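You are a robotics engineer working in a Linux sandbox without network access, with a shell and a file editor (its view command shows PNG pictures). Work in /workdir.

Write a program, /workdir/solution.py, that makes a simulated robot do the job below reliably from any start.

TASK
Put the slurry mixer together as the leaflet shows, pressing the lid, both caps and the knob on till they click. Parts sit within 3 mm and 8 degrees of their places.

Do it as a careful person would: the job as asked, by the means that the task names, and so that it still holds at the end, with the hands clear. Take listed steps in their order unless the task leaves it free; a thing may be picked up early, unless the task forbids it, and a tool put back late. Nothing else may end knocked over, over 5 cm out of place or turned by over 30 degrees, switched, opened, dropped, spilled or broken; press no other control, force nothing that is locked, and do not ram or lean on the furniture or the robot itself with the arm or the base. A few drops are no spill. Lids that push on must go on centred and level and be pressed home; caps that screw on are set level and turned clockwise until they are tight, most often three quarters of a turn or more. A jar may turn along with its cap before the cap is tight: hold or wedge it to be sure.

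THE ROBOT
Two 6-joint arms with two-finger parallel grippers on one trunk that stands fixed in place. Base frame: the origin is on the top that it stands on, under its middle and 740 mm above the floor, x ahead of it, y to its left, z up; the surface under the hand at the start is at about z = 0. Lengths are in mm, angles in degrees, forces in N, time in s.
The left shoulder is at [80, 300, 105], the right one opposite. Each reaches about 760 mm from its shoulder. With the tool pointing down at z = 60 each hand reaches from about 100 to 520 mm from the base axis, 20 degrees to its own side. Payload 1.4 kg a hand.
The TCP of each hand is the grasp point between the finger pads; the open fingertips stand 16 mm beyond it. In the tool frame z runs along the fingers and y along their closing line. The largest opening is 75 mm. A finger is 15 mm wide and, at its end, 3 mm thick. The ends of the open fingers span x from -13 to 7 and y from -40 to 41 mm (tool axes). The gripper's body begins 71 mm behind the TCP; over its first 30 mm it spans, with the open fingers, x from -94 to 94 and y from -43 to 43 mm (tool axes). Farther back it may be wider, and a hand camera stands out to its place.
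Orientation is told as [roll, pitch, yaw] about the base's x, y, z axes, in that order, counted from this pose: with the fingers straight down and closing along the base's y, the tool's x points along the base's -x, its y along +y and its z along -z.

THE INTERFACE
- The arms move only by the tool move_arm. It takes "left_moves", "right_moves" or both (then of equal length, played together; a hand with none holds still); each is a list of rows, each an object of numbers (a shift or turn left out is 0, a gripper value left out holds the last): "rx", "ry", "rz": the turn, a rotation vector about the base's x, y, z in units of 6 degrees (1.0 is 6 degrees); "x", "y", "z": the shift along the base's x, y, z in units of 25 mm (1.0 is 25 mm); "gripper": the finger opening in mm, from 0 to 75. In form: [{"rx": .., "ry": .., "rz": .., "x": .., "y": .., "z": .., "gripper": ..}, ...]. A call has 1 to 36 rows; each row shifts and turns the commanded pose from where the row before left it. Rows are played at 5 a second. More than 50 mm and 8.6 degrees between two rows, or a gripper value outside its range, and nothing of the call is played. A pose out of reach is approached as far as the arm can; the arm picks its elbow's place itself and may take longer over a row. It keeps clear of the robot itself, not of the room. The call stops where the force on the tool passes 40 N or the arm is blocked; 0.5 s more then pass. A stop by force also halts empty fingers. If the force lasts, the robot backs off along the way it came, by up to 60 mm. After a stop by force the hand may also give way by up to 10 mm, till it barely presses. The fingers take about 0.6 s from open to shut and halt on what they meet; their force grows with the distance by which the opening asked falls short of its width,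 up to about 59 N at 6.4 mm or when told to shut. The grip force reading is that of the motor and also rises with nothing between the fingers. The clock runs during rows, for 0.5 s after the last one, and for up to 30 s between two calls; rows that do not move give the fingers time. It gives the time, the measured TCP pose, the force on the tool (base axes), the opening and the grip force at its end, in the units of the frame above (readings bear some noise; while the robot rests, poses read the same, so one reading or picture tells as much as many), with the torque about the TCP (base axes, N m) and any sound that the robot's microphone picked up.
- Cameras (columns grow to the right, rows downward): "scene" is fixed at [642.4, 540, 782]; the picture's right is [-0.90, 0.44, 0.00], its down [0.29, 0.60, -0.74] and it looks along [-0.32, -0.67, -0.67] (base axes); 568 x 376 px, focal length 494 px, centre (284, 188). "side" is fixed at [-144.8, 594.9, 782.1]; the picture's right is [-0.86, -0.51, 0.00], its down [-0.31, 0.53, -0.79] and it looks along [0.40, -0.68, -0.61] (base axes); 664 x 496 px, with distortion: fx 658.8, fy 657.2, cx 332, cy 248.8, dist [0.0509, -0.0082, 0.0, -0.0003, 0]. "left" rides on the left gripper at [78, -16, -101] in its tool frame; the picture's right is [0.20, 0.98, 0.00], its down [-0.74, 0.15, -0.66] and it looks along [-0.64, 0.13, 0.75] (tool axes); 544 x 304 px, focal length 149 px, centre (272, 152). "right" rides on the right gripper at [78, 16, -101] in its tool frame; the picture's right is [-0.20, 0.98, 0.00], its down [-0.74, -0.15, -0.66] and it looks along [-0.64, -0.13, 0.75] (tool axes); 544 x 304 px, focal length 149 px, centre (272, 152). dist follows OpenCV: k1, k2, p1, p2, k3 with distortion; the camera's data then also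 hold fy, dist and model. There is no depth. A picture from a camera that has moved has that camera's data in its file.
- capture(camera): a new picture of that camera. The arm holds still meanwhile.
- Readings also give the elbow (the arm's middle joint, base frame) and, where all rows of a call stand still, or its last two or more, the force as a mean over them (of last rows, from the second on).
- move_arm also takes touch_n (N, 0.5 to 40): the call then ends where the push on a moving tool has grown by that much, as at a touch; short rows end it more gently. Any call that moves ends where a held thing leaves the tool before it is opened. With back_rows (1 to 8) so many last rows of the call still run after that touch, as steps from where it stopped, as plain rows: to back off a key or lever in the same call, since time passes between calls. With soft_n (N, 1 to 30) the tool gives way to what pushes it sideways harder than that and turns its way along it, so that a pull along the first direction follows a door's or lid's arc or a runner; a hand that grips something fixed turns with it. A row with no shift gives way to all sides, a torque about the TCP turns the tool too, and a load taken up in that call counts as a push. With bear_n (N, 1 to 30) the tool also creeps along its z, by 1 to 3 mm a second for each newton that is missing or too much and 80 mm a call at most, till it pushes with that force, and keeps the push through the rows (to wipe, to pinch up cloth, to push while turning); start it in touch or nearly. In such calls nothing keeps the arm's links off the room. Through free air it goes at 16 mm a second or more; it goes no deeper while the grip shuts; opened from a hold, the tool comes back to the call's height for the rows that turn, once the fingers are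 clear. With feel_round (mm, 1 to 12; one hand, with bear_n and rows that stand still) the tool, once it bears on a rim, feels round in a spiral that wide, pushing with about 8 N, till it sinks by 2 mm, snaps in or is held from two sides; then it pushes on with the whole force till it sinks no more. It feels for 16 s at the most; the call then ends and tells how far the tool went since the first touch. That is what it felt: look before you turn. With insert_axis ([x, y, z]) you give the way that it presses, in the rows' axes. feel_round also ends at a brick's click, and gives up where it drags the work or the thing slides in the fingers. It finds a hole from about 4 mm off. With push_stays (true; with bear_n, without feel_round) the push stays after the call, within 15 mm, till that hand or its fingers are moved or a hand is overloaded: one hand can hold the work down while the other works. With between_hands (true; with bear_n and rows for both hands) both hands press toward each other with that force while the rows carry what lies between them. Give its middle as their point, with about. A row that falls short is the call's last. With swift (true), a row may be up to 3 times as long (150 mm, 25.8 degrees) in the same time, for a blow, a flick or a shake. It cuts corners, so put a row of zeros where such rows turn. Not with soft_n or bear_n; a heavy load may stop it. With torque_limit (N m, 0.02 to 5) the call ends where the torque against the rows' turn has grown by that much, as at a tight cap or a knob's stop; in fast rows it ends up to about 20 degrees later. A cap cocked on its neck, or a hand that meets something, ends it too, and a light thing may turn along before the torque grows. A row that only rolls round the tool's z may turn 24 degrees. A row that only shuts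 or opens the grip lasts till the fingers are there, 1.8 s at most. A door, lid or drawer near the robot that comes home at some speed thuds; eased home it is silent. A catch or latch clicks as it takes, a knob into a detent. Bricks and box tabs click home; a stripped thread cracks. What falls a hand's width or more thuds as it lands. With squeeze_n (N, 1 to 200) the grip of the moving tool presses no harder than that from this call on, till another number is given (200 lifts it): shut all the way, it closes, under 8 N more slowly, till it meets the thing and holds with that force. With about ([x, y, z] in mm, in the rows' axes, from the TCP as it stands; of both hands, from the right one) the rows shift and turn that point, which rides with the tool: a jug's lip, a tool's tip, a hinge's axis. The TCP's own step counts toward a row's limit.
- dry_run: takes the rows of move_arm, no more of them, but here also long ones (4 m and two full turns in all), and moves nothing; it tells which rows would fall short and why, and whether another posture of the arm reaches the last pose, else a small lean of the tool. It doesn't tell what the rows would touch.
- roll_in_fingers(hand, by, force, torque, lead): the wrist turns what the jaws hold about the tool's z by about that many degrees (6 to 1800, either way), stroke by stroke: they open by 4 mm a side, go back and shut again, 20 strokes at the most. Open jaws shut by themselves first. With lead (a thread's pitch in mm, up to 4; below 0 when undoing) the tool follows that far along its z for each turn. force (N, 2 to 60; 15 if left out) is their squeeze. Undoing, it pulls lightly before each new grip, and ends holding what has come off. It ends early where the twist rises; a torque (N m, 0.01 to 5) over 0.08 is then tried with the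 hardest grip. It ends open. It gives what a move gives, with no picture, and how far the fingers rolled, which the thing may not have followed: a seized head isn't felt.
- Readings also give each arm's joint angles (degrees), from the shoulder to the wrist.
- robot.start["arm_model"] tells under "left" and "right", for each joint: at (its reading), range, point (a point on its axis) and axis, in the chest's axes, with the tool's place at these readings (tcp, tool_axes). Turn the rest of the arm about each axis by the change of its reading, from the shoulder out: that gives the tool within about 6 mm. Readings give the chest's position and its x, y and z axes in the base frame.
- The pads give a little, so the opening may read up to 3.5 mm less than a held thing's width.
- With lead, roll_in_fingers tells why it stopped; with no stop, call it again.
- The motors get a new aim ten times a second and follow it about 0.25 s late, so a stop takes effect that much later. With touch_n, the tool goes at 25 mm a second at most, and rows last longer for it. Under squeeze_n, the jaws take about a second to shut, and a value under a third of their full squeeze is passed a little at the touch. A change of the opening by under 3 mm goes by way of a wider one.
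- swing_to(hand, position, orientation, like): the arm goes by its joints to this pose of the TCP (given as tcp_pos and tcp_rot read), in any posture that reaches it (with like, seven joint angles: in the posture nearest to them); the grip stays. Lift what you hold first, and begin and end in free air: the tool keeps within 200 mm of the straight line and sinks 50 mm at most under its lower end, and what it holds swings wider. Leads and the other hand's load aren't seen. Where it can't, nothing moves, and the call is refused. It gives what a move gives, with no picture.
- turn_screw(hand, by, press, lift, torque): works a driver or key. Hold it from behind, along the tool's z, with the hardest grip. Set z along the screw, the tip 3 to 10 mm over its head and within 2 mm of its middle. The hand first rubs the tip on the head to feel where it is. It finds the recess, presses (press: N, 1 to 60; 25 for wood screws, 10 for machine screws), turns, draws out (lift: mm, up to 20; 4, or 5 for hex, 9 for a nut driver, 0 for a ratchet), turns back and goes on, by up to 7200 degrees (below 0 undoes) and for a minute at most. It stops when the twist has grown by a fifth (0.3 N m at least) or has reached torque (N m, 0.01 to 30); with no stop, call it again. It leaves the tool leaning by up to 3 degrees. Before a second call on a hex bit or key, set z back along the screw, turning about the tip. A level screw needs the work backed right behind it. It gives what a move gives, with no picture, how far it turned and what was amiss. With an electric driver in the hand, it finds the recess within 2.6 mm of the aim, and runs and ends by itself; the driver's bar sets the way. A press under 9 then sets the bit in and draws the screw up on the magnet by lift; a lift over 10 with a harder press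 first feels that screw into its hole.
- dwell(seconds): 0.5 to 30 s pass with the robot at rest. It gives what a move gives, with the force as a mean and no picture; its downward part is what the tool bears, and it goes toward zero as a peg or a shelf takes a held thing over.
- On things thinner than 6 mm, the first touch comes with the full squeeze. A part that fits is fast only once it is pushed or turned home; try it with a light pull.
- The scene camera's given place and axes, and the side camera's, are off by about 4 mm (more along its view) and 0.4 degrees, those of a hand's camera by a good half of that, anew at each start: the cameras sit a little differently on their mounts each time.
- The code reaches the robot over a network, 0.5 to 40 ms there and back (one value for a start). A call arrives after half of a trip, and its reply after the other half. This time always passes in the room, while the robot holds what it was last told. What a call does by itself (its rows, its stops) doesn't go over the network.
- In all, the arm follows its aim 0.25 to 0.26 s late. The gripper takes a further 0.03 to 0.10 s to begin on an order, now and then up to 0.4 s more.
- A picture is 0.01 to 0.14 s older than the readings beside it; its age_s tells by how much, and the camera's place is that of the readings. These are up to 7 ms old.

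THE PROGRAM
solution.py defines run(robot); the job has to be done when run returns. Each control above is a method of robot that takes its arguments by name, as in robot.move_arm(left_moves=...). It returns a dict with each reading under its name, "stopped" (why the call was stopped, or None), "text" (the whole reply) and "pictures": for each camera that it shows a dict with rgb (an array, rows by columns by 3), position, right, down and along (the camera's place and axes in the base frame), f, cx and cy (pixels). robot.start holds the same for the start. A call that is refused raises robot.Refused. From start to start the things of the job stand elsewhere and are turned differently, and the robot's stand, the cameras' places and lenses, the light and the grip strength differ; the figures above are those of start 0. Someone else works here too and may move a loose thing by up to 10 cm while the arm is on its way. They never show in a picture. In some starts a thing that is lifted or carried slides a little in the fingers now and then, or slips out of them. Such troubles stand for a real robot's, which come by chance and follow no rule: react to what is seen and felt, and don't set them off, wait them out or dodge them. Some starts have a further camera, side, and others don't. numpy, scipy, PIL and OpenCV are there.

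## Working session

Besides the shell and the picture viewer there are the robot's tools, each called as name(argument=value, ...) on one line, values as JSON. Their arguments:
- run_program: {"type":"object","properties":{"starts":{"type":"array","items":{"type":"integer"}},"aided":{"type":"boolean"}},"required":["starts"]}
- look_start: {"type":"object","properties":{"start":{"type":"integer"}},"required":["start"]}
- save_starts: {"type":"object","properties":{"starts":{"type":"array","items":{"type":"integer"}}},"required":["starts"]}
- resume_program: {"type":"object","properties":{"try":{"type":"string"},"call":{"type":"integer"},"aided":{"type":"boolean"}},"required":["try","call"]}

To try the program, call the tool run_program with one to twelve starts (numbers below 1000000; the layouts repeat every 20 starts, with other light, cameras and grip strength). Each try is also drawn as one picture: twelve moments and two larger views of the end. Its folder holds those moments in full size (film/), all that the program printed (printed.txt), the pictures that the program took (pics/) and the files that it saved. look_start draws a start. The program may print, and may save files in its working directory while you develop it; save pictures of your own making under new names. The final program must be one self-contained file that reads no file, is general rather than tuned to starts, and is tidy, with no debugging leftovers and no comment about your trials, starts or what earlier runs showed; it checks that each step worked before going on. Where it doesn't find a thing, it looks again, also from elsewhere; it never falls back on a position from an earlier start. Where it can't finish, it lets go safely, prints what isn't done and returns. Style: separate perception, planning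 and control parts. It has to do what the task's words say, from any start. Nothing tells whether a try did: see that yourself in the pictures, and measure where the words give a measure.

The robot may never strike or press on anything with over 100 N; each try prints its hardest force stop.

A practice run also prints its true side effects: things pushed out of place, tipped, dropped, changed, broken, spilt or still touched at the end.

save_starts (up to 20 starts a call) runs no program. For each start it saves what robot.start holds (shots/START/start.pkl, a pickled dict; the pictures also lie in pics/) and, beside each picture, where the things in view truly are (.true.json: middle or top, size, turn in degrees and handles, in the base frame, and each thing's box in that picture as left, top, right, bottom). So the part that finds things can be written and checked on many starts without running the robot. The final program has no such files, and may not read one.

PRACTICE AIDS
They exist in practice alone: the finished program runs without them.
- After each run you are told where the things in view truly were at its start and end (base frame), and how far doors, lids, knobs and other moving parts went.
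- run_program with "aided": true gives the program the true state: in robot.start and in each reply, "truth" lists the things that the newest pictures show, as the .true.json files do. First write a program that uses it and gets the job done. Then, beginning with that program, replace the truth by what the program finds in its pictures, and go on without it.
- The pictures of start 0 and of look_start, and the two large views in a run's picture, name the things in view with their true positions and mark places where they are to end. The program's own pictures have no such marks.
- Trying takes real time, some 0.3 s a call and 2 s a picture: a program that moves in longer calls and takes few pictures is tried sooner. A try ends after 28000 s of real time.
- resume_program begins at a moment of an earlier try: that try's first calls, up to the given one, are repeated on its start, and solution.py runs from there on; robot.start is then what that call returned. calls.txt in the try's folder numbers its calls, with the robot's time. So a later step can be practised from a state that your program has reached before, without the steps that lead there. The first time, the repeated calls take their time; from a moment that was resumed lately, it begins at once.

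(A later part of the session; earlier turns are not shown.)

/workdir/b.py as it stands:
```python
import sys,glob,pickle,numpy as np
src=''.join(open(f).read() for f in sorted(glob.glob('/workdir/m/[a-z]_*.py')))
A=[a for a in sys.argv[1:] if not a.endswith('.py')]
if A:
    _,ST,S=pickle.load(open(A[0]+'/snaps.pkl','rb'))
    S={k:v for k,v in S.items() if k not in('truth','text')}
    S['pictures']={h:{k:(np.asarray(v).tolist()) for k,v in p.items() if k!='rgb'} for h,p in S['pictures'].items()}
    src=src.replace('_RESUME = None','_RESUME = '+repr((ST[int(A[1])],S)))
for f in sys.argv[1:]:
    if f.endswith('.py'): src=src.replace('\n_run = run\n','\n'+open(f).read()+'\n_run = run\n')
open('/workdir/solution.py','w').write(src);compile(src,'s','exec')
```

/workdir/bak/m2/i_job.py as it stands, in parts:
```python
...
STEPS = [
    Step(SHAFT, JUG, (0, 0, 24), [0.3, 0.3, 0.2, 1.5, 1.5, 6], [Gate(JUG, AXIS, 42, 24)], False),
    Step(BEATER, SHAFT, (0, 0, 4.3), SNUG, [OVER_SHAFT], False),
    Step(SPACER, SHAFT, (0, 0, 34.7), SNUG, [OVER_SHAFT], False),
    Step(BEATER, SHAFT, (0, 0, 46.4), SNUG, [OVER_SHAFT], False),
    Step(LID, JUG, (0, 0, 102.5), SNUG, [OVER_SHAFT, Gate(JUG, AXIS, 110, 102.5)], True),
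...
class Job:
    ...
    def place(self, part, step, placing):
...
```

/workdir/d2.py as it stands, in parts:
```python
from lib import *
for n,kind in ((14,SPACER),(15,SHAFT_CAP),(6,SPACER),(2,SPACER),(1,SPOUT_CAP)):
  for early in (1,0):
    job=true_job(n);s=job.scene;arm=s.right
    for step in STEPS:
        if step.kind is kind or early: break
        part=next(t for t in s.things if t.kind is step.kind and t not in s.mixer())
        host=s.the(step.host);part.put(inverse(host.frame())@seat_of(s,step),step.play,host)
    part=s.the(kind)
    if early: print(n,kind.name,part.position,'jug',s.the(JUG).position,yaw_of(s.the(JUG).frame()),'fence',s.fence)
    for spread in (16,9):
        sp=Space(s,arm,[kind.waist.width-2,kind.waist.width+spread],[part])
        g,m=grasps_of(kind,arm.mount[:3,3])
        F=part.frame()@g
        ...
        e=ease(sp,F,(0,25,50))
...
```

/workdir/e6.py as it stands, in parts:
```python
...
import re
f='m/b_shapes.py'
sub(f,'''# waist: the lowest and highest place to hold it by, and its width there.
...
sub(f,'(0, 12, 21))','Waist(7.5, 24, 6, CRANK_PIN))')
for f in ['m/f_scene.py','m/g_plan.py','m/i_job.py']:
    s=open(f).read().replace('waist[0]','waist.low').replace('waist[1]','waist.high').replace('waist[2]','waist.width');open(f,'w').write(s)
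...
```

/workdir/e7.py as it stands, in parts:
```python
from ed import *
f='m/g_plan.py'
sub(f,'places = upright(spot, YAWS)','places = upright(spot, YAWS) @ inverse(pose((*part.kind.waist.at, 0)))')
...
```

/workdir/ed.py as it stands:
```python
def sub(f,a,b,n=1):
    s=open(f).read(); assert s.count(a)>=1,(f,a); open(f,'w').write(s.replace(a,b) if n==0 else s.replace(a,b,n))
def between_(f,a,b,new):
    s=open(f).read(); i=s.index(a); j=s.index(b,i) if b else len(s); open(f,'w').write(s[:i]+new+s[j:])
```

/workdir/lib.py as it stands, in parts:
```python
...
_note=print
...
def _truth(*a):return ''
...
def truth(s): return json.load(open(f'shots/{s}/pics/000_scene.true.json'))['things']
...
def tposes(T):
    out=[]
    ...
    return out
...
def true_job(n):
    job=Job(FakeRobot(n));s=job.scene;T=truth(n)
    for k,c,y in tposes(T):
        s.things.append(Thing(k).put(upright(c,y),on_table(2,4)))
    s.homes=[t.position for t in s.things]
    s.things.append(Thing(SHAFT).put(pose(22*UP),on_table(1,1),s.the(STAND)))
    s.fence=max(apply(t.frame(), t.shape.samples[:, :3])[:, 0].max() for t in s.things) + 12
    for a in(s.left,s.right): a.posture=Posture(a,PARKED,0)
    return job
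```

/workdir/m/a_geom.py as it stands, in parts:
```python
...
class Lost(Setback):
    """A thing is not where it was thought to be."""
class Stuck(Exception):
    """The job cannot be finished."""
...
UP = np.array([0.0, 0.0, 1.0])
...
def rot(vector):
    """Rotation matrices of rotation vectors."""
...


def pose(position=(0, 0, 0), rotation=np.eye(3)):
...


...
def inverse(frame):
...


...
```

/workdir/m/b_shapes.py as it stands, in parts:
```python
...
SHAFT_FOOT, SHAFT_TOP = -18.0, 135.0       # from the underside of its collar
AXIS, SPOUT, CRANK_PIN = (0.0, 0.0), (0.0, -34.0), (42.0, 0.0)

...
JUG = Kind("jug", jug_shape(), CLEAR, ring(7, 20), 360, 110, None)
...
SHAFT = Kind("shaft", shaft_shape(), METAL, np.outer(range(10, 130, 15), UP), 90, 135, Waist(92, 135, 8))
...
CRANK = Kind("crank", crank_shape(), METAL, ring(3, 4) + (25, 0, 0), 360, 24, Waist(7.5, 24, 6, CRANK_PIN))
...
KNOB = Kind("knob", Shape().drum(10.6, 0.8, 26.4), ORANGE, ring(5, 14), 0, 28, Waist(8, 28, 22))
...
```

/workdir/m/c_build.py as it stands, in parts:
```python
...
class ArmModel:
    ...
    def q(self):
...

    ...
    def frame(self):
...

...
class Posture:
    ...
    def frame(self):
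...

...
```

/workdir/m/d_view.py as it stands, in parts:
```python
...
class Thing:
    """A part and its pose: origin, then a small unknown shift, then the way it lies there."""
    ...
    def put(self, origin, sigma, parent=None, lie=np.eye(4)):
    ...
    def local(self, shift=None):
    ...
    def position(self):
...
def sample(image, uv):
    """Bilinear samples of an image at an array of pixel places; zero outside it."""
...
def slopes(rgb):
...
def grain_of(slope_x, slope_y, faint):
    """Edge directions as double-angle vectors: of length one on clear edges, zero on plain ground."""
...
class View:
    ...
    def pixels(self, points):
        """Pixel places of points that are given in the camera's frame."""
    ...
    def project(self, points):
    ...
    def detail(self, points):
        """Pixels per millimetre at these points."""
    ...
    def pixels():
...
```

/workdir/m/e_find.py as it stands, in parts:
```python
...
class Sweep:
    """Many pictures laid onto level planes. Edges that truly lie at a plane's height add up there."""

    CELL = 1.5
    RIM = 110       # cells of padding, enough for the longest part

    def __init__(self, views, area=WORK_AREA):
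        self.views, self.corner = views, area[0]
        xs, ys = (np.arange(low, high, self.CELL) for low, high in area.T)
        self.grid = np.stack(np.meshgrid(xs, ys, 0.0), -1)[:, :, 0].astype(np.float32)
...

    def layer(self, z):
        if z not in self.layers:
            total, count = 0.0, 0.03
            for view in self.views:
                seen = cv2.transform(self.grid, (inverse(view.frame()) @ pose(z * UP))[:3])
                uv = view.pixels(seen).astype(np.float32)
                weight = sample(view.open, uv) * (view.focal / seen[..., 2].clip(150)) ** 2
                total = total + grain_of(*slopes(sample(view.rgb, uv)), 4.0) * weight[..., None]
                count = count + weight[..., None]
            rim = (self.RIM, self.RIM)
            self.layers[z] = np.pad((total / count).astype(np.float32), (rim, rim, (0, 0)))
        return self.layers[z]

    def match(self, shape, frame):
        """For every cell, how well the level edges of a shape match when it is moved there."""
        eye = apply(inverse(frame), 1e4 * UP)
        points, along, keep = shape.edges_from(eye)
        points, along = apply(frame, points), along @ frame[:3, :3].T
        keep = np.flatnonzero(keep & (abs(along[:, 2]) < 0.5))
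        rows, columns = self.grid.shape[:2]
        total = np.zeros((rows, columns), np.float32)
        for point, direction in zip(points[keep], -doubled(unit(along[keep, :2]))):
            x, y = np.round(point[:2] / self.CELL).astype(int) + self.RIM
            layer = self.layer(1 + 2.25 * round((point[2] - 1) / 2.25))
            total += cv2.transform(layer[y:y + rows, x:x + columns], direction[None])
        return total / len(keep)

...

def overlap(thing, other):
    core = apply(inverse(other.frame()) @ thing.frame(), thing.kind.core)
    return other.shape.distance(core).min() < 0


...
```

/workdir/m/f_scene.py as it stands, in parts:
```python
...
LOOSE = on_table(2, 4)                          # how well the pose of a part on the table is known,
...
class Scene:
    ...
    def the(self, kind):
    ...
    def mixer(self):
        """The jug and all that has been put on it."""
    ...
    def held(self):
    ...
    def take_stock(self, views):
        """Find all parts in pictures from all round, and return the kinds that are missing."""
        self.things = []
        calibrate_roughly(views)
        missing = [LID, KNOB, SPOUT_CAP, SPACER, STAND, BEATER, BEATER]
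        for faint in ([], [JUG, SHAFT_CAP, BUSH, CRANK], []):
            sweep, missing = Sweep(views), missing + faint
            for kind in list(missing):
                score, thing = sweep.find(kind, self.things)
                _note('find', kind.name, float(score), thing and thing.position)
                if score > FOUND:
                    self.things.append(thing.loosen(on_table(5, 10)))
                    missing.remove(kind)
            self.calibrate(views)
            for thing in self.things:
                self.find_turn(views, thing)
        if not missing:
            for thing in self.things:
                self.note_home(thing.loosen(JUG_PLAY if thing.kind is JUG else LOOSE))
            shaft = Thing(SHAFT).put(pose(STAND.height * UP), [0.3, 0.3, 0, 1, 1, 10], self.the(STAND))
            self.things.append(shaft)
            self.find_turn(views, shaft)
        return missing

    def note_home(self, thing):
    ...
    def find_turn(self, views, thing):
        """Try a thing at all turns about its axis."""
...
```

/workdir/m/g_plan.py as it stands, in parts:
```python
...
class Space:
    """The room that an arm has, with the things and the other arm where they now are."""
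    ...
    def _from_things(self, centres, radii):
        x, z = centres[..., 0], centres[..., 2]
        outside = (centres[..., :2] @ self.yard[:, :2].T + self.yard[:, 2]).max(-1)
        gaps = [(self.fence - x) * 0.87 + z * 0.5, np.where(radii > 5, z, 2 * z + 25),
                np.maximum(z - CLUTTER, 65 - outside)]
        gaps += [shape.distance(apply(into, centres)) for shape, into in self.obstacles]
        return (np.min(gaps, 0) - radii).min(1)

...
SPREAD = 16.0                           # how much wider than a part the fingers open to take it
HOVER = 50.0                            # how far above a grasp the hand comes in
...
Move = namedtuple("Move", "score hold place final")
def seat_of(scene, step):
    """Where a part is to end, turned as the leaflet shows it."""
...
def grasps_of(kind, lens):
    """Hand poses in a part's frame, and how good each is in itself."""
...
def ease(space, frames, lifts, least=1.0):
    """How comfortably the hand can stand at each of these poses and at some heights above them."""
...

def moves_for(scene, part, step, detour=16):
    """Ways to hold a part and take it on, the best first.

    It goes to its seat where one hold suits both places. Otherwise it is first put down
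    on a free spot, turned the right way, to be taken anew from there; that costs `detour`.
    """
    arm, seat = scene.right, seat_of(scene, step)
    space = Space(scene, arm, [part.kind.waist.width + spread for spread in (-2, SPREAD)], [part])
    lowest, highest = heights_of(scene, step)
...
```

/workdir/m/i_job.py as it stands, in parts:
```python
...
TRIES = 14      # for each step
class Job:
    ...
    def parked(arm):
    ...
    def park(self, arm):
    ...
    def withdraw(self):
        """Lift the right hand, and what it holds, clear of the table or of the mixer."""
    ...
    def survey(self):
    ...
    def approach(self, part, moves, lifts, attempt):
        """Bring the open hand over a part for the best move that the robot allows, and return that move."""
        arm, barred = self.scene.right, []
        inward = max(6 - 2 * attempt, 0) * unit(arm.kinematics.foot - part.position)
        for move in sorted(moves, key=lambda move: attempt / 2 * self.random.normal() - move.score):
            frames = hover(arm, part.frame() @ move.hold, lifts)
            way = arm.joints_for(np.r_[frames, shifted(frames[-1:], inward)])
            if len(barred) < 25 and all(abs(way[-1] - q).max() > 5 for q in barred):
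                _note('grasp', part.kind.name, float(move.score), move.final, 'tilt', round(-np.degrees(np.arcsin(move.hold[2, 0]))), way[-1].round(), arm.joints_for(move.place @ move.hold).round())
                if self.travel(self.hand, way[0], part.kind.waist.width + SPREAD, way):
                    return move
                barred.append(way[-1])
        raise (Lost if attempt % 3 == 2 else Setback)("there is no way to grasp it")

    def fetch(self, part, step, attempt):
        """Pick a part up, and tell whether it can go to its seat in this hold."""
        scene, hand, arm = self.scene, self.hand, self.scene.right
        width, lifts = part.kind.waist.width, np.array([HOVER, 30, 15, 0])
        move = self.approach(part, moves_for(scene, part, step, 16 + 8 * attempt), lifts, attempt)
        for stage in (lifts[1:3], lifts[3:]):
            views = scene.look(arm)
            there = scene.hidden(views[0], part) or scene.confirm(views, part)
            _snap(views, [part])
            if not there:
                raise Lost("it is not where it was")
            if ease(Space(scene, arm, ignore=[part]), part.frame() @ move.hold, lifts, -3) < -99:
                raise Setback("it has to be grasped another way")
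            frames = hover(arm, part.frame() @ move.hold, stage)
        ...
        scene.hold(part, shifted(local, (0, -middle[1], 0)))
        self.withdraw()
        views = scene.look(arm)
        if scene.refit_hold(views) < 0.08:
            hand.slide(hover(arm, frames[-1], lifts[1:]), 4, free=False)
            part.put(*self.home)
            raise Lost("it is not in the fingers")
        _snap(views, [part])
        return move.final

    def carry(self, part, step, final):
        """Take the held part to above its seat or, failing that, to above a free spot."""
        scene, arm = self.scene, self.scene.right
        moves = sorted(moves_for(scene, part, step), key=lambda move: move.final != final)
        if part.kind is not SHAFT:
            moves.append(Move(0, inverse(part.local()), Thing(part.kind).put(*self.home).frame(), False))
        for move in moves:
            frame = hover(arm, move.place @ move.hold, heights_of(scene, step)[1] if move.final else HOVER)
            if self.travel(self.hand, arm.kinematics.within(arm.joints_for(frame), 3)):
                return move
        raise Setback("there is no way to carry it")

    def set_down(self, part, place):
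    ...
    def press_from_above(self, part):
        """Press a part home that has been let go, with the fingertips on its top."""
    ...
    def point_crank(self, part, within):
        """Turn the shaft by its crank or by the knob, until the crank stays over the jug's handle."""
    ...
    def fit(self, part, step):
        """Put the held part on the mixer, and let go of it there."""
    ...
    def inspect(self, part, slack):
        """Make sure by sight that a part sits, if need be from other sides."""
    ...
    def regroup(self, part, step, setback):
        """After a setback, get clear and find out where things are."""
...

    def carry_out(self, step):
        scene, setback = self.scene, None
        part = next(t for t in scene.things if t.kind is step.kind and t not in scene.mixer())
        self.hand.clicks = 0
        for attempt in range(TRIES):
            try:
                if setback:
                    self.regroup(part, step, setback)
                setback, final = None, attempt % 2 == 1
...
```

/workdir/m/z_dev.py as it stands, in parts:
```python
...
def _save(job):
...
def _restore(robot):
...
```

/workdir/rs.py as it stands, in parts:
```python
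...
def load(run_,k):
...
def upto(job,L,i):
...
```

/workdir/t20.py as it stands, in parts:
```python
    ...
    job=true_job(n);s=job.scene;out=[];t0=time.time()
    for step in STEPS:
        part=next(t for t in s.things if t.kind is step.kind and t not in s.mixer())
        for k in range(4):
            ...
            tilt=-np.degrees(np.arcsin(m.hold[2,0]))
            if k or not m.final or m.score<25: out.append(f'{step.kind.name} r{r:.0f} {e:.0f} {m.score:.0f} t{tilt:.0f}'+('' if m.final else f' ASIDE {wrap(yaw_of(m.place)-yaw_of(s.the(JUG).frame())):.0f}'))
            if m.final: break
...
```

View /workdir/v/a.png

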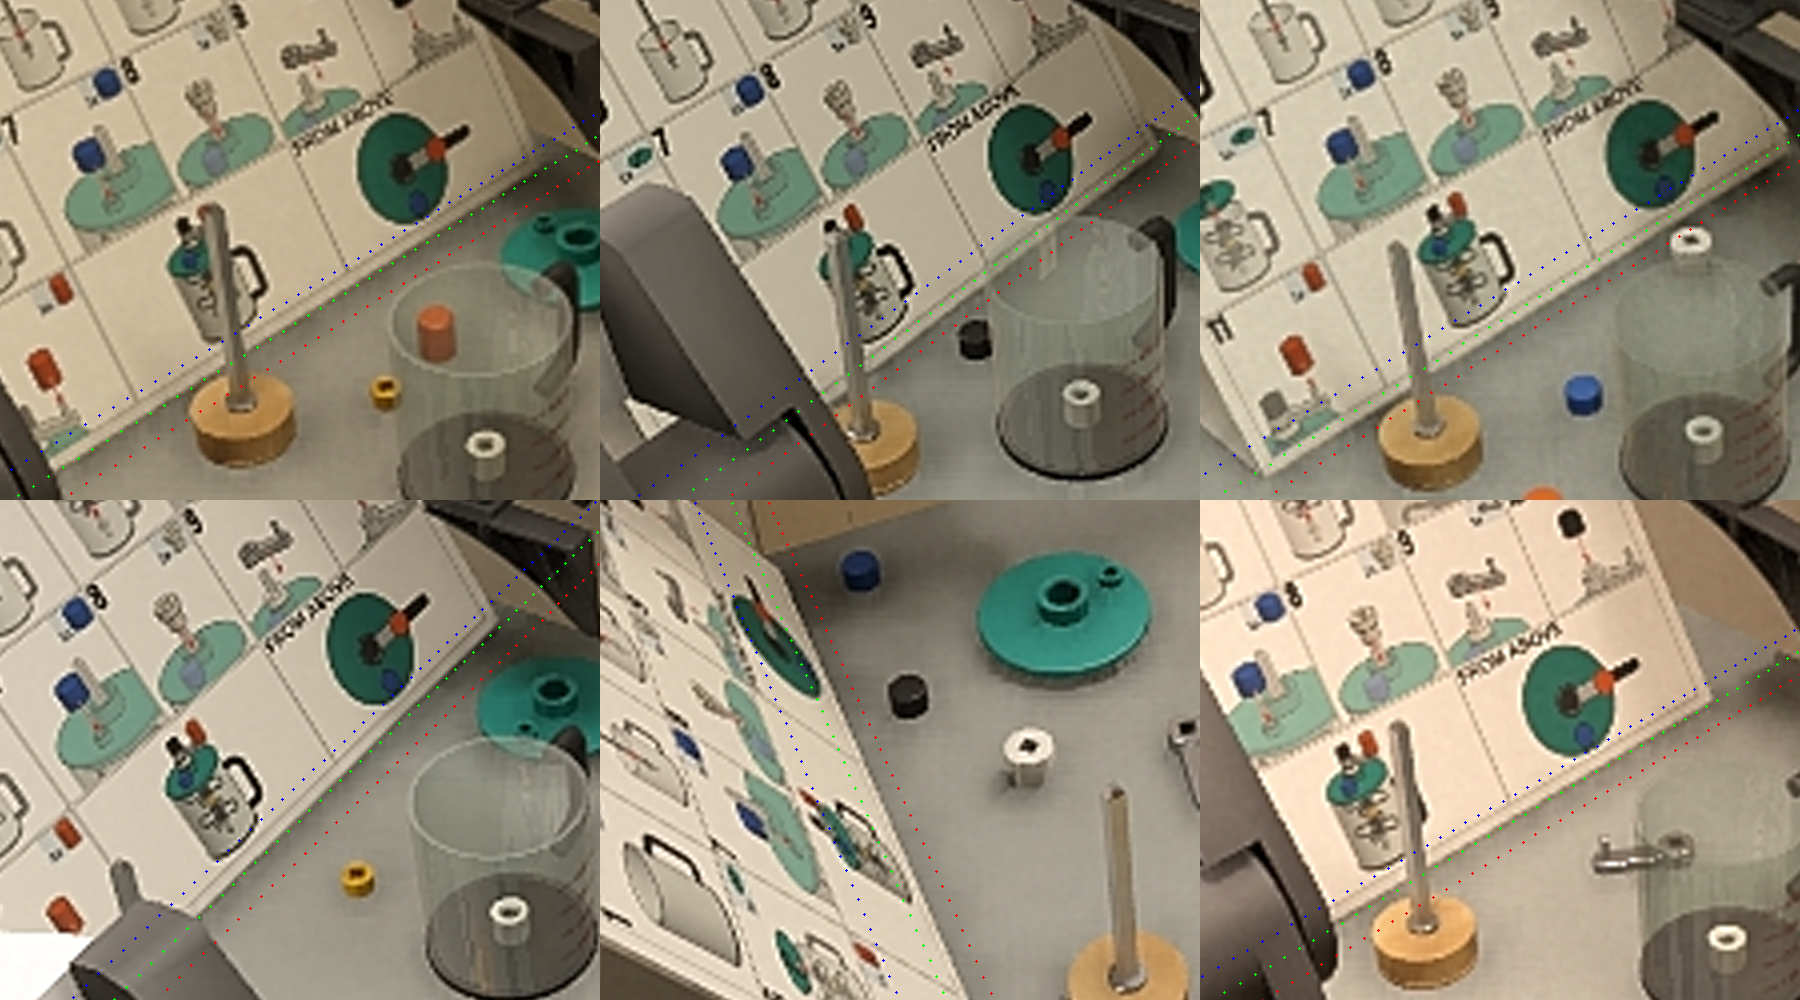

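```bash
cd /workdir && ls runs | tr '\n' ' '; cat > d4.py <<'E'
from rs import *
for run_ in sys.argv[1:]:
    ST=pickle.load(open('runs/'+run_+'/snaps.pkl','rb'))[1];k=min(ST)
    job,L=load('runs/'+run_,k);s=job.scene
    V=[v for v in (upto(job,L,i) for i in range(1,k+1) if L[i][0]=='capture')]
    def score(x0,lean,yaw=0):
        y,h=np.meshgrid(np.arange(-330,100,3.),np.arange(20,160,3.))
        P=np.stack([x0+h*np.tan(np.radians(lean))-(y+120)*np.radians(yaw),y,h],-1)
        tot=0;cnt=.1
        for v in V:
            uv=v.project(P);w=sample(v.open,uv)*v.detail(P)**2
            tot=tot+grain_of(*slopes(sample(v.rgb,uv)),4.)*w[...,None];cnt=cnt+w[...,None]
        return np.mean((tot/cnt)**2)
    xs=np.arange(505,570,3);ls=np.arange(16,38,2)
    Sx=np.array([[score(x,l) for x in xs] for l in ls]);a,b=np.unravel_index(Sx.argmax(),Sx.shape)
    ys=np.arange(-4,4.1,1)
    print(run_,'fence',round(s.fence),'x0',xs[b],'lean',ls[a],'yaw',ys[np.argmax([score(xs[b],ls[a],y) for y in ys])],(Sx[a]*1000).round().astype(int))
E
(timeout 550 python3 d4.py 020_start14 020_start2 020_start3 019_start6 > o1.txt & timeout 550 python3 d4.py 020_start9 020_start12 019_start7 019_start8 > o2.txt; wait; cat o1.txt o2.txt)
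```

```text
002_start0 003_start0 003_start1 004_start0 005_start0 005_start13 005_start3 005_start7 006_start9 007_start0 008_start0 008_start5 008_start8 009_start8 010_start0 011_start0 012_start0 013_start0 014_start0 015_start0 016_start1 016_start2 016_start3 016_start4 016_start5 016_start6 016_start7 016_start8 017_start2 018_start2 018_start3 018_start5 018_start6 018_start7 018_start8 019_start14 019_start2 019_start3 019_start6 019_start7 019_start8 020_start12 020_start14 020_start2 020_start3 020_start9 020_start14 fence 505 x0 514 lean 30 yaw 0.0 [ 86 109 139 144 118  95  78  67  59  54  49  46  43  40  39  37  36  34  34  33  33  32]
020_start2 fence 520 x0 541 lean 30 yaw 1.0 [ 41  43  45  47  49  52  55  63  72  86 105 131 144 133 109  88  74  63  56  52  48  45]
020_start3 fence 515 x0 526 lean 30 yaw 0.0 [ 51  55  60  68  80  96 124 151 140 110  89  75  66  59  55  51  48  45  42  41  39  37]
019_start6 fence 516 x0 532 lean 30 yaw -1.0 [ 49  50  52  55  61  68  80  97 121 138 137 113  92  76  66  59  54  50  46  43  41  39]
020_start9 fence 512 x0 526 lean 30 yaw 0.0 [ 52  57  64  71  84 102 128 142 123  98  80  68  60  54  51  47  44  41  39  37  35  34]
020_start12 fence 520 x0 529 lean 30 yaw 0.0 [ 54  56  60  67  77  92 114 143 154 131 105  85  73  64  58  53  49  45  43  41  39  37]
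019_start7 fence 501 x0 520 lean 32 yaw -3.0 [ 88  98 105 109 110 111 108 100  88  75  65  58  53  49  46  43  41  39  37  36  35  33]
019_start8 fence 509 x0 529 lean 30 yaw -1.0 [ 50  52  57  63  72  86 102 120 122 107  88  73  63  57  52  47  43  41  38  36  35  33]
```

```bash
cd /workdir && cat > e1.py <<'E'
from ed import *
between_('m/e_find.py','''    def layer(self, z):''','''    def match(self''','''    def laid_on(self, plane):
        total, count = 0.0, 0.03
        for view in self.views:
            seen = cv2.transform(self.grid, (inverse(view.frame()) @ plane)[:3])
            uv = view.pixels(seen).astype(np.float32)
            weight = sample(view.open, uv) * (view.focal / seen[..., 2].clip(150)) ** 2
            total = total + grain_of(*slopes(sample(view.rgb, uv)), 4.0) * weight[..., None]
            count = count + weight[..., None]
        return (total / count).astype(np.float32)

    def layer(self, z):
        if z not in self.layers:
            rim = (self.RIM, self.RIM)
            self.layers[z] = np.pad(self.laid_on(pose(z * UP)), (rim, rim, (0, 0)))
        return self.layers[z]

''')
sub('m/e_find.py','''"""Many pictures laid onto level planes. Edges that truly lie at a plane's height add up there."""''','''"""Many pictures laid onto planes. Edges that truly lie in a plane add up there."""''')
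sub('m/e_find.py','''def overlap(thing''','''def leaflet_foot(views, nearest, y):
    """How far ahead the leaning leaflet stands at this y, if that shows, or else the nearest it can be."""
    sweep = Sweep(views, np.array([(20, y - 110), (170, y + 110)]))
    xs = nearest + np.arange(0, 44, 2)
    scores = [np.mean(sweep.laid_on(pose((x, 0, 0), LEAFLET_LEAN)) ** 2) for x in xs]
    _note('leaflet', nearest, (1000 * np.array(scores)).astype(int))
    return xs[np.argmax(scores)] if max(scores) > 1.5 * min(scores) else nearest


def overlap(thing''')
sub('m/b_shapes.py','''AXIS, SPOUT, CRANK_PIN''','''LEAFLET_LEAN = rot((0, -60, 0))            # x runs up the sheet, z out of it
AXIS, SPOUT, CRANK_PIN''')
sub('m/g_plan.py','''        x, z = centres[..., 0], centres[..., 2]
''','''        z = centres[..., 2]
''')
sub('m/g_plan.py','''(self.fence - x) * 0.87 + z * 0.5, np.where''','''(centres - (self.fence, 0, 0)) @ LEAFLET_LEAN[:, 2], np.where''')
sub('m/f_scene.py','''            self.find_turn(views, shaft)
        return missing''','''            self.find_turn(views, shaft)
            self.fence = max(self.fence, leaflet_foot(views, self.fence, self.the(JUG).position[1]) - 5)
        return missing''')
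sub('lib.py','''    for a in(s.left,s.right): a.posture''','''    s.fence=max(s.fence,517)
    for a in(s.left,s.right): a.posture''')
E
python3 e1.py; cat > d4.py <<'E'
from rs import *
for run_ in sys.argv[1:]:
    ST=pickle.load(open('runs/'+run_+'/snaps.pkl','rb'))[1];k=min(ST)
    job,L=load('runs/'+run_,k);s=job.scene
    V=[v for v in (upto(job,L,i) for i in range(1,k+1) if L[i][0]=='capture')]
    t0=time.time();x=leaflet_foot(V,s.fence,s.the(JUG).position[1]);T=tposes(truth(int(run_.split('start')[1])%20))
    print(run_,x,'true frame',x-s.the(JUG).position[0]+T[0][1][0],time.time()-t0)
E
(timeout 550 python3 d4.py 020_start14 020_start2 020_start3 019_start6 020_start9 020_start12 019_start7 019_start8 > o1.txt & timeout 500 python3 d2.py >o2.txt; wait; cat o1.txt; head -10 o2.txt)
```

```text
leaflet 505.27148381499785 [58 67 79 91 96 84 71 60 51 45 40 36 34 31 29 27 26 25 23 22 21 20]
020_start14 513.2714838149979 true frame 520.3192384868337 0.3293893337249756
leaflet 520.155499413845 [ 38  40  41  44  47  52  58  66  77  89 101 104  95  81  69  58  50  45  40  36  34  31]
020_start2 542.155499413845 true frame 529.7778001157856 0.333751916885376
leaflet 515.3304479778756 [ 51  57  64  74  88 102 105  93  78  66  57  50  44  40  36  34  31  29  27  26  24  23]
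020_start3 527.3304479778756 true frame 530.54633026992 0.34234046936035156
leaflet 516.1612355436664 [44 46 49 54 59 67 76 88 98 97 85 72 62 54 47 42 38 35 32 30 28 26]
019_start6 532.1612355436664 true frame 529.7725441700574 0.3501579761505127
leaflet 512.083553817071 [ 50  54  60  68  78  91 103 108  96  81  69  59  52  46  42  38  35  33  30  28  27  25]
020_start9 526.083553817071 true frame 518.7923064751385 0.33145761489868164
leaflet 519.8610994584906 [ 61  70  82  97 108 102  87  73  62  54  47  42  38  35  33  30  28  27  25  24  23  22]
020_start12 527.8610994584906 true frame 530.24203105315 0.3416750431060791
leaflet 500.8394768151709 [43 45 47 50 55 60 67 74 81 86 89 89 83 73 63 55 49 44 40 36 33 31]
019_start7 520.8394768151709 true frame 523.8923277121819 0.36394286155700684
leaflet 508.88397826085077 [40 42 45 49 55 61 70 81 91 93 85 74 64 55 48 43 38 35 32 30 29 27]
019_start8 526.8839782608508 true frame 520.7787820613771 0.3690602779388428
14 spacer [ 432. -104.    0.] jug [346.56 -97.15   0.  ] -83.0 fence 517
  early 16 t5 y7 e25 g13 | t5 y0 e24 g13 | t-0 y-7 e21 g12 | t45 y112 e2 g4
  early 9 t5 y7 e25 g13 | t5 y0 e24 g13 | t-0 y-7 e21 g12 | t45 y112 e4 g4
  late  16 t-0 y-45 e18 g7 | t-5 y-23 e15 g6 | t-0 y-38 e15 g6 | t45 y112 e2 g4
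  late  9 t-0 y-45 e19 g8 | t-5 y-23 e17 g7 | t-5 y-30 e15 g6 | t45 y112 e4 g4
15 shaft cap [ 479. -116.    0.] jug [ 387. -101.    0.] -90.0 fence 517
  early 16 t10 y-1 e24 g12 | t10 y6 e21 g8 | t10 y-9 e15 g6 | t45 y89 e-2 g3
  early 9 t10 y-1 e24 g12 | t10 y6 e21 g8 | t10 y-9 e15 g6 | t45 y89 e2 g3
  late  16 t5 y-54 e8 g4 | t-0 y-69 e6 g4 | t-0 y-62 e2 g3 | t50 y81 e-4 g2
  late  9 t-0 y-69 e8 g4 | t5 y-54 e8 g4 | t-0 y-62 e2 g3 | t45 y89 e-2 g2
```

```bash
cd /workdir && cat > e1.py <<'E'
from ed import *
f='m/i_job.py'
sub('m/g_plan.py','''def moves_for(scene''','''def hemmed_in(scene, part):
    """Whether the hand has much less room to take a part once the shaft stands in the jug."""
    space = Space(scene, scene.right, [part.kind.waist.width + SPREAD], [part])
    frames = part.frame() @ grasps_of(part.kind, scene.right.mount[:3, 3])[0]
    now = ease(space, frames, (0, HOVER / 2, HOVER)).max()
    space.obstacles.append((SHAFT.shape, inverse(seat_of(scene, STEPS[0]))))
    return ease(space, frames, (0, HOVER / 2, HOVER)).max() < now - 3


def moves_for(scene''')
between_(f,'''    def fetch(self''','''        for stage in''','''    def fetch(self, part, moves, attempt):
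        """Pick a part up for one of these moves, and return that move."""
        scene, hand, arm = self.scene, self.hand, self.scene.right
        width, lifts = part.kind.waist.width, np.array([HOVER, 30, 15, 0])
        move = self.approach(part, moves, lifts, attempt)
''')
sub(f,'''        return move.final

''','''        return move

''')
between_(f,'''    def carry(self''','''        if part.kind is not SHAFT:''','''    def carry(self, part, step, moves):
        """Take the held part to above the place of the first move that works, or else back to where it was."""
        scene, arm = self.scene, self.scene.right
''')
sub(f,'''            moves.append(Move(0, inverse(part.local()), Thing(part.kind).put(*self.home).frame(), False))''','''            moves = moves + [Move(0, inverse(part.local()), Thing(part.kind).put(*self.home).frame(), False)]''')
between_(f,'''    def carry_out(self''','','''    def keep_trying(self, act, part, step):
        """Repeat an act until it tells that it is done, regrouping after each setback."""
        setback, self.hand.clicks = None, 0
        for attempt in range(TRIES):
            try:
                if setback:
                    self.regroup(part, step, setback)
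                setback = None
                if act(part, step, attempt):
                    return
            except Setback as trouble:
                print(f"Setback with the {part.kind.name}: {trouble}")
                _note('SETBACK', trouble)
                setback = trouble
        raise Stuck(f"the {part.kind.name} could not be put in its place")

    def put_aside(self, part, step, attempt):
        def moves():
            return [move for move in moves_for(self.scene, part, step) if not move.final]

        if part is not self.scene.held():
            self.fetch(part, moves(), attempt)
        self.set_down(part, self.carry(part, step, moves()).place)
        return True

    def put_on(self, part, step, attempt):
        scene, final = self.scene, attempt % 2 == 1
        if part is not scene.held() and part not in scene.mixer():
            final = self.fetch(part, moves_for(scene, part, step, 16 + 8 * attempt), attempt).final
        if part is scene.held():
            move = self.carry(part, step, sorted(moves_for(scene, part, step), key=lambda m: m.final != final))
            if not move.final:
                self.set_down(part, move.place)
                return False
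            self.fit(part, step)
        if not (self.hand.clicks or self.inspect(part, 10 if step.clicks else 3)):
            part.put(*self.home)
            raise Lost("it is not on its seat")
        if step.clicks and not self.hand.clicks:
            self.press_from_above(part)
        if part.kind in (CRANK, KNOB):
            self.point_crank(part, 1.5 if part.kind is KNOB else 8)
        _note('placed', part.kind.name, _truth(part.kind.name), _truth('jug'))
        self.park(self.eye)
        return True

    def assemble(self):
        scene = self.scene
        if not scene.things:  # DEV
            self.survey()
            _save(self)
        if not self.done:  # DEV
            for part, step in [(t, s) for t in scene.things for s in STEPS[1:] if t.kind is s.kind]:
                if hemmed_in(scene, part):
                    self.keep_trying(self.put_aside, part, step)
        for step in STEPS[len(self.done):]:
            _save(self)
            part = next(t for t in scene.things if t.kind is step.kind and t not in scene.mixer())
            self.keep_trying(self.put_on, part, step)
            self.done.append(step)

    def clear_away(self):
        """Put down what is still held, and take both hands out of the way."""
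        part = self.scene.held()
        if part:
            self.withdraw()
            self.park(self.eye)
            self.keep_trying(self.put_aside, part, STEPS[len(self.done)])
        if not self.parked(self.hand):
            self.withdraw()
        self.park(self.eye)
        self.park(self.hand)


def run(robot):
    job = _restore(robot) or Job(robot)
    try:
        job.assemble()
        print("The mixer is put together.")
    except (Setback, Stuck) as trouble:
        print(f"Stopped: {trouble}. Not put on: " + ", ".join(step.kind.name for step in STEPS[len(job.done):]))
    try:
        job.clear_away()
    except (Setback, Stuck) as trouble:
        print(f"The hands could not be put away: {trouble}")
''')
sub(f,'''self.keep_trying(self.put_aside, part, STEPS[len(self.done)])''','''self.keep_trying(self.put_aside, part, next(step for step in STEPS if step.kind is part.kind))''')
sub('t20.py','''    for step in STEPS:
''','''    for part, step in [(t, q) for t in s.things for q in STEPS[1:] if t.kind is q.kind]:
        if hemmed_in(s,part):
            m=[m for m in moves_for(s,part,step) if not m.final][0];out.append(f'EARLY {part.kind.name} {m.score:.0f} to {m.place[:2,3].round()}');part.put(m.place,LOOSE)
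    for step in STEPS:
''')
sub('t20.py','m.score<25','m.score<18')
E
python3 e1.py && (timeout 560 python3 t20.py "range(0,10)" > o1.txt & timeout 560 python3 t20.py "range(10,20)" > o2.txt; wait; cat o1.txt o2.txt)
```

```text
0 27s crank r359 23 26 t15 ASIDE 54 | crank r312 25 49 t30
1 29s EARLY spout cap 30 to [152. -20.]
2 27s spacer r87 11 -12 t-5 ASIDE 21 | spacer r282 25 23 t25 | crank r252 22 27 t25 ASIDE -24 | crank r315 25 50 t25
3 24s 
4 22s 
5 25s 
6 29s EARLY spacer -4 to [ 271. -139.]
7 27s bush r96 14 14 t-20
8 27s 
9 27s lid r327 21 22 t25 ASIDE 40 | lid r327 22 41 t25
10 27s 
11 26s 
12 25s spacer r104 22 10 t-20
13 27s crank r252 25 28 t25 ASIDE -52 | crank r400 22 46 t25
14 25s EARLY spacer 3 to [ 328. -288.]
15 30s EARLY shaft cap 17 to [ 324. -201.] | crank r262 22 28 t25 ASIDE 120 | crank r236 21 46 t25
16 26s 
17 25s 
18 26s 
19 29s lid r257 23 22 t20 ASIDE -26 | lid r257 25 44 t25 | crank r272 25 29 t25 ASIDE -56 | crank r294 25 48 t25
```

```bash
cd /workdir && python3 b.py && python3 -m pyflakes solution.py 2>/dev/null | head
```

```text
(no output)
```

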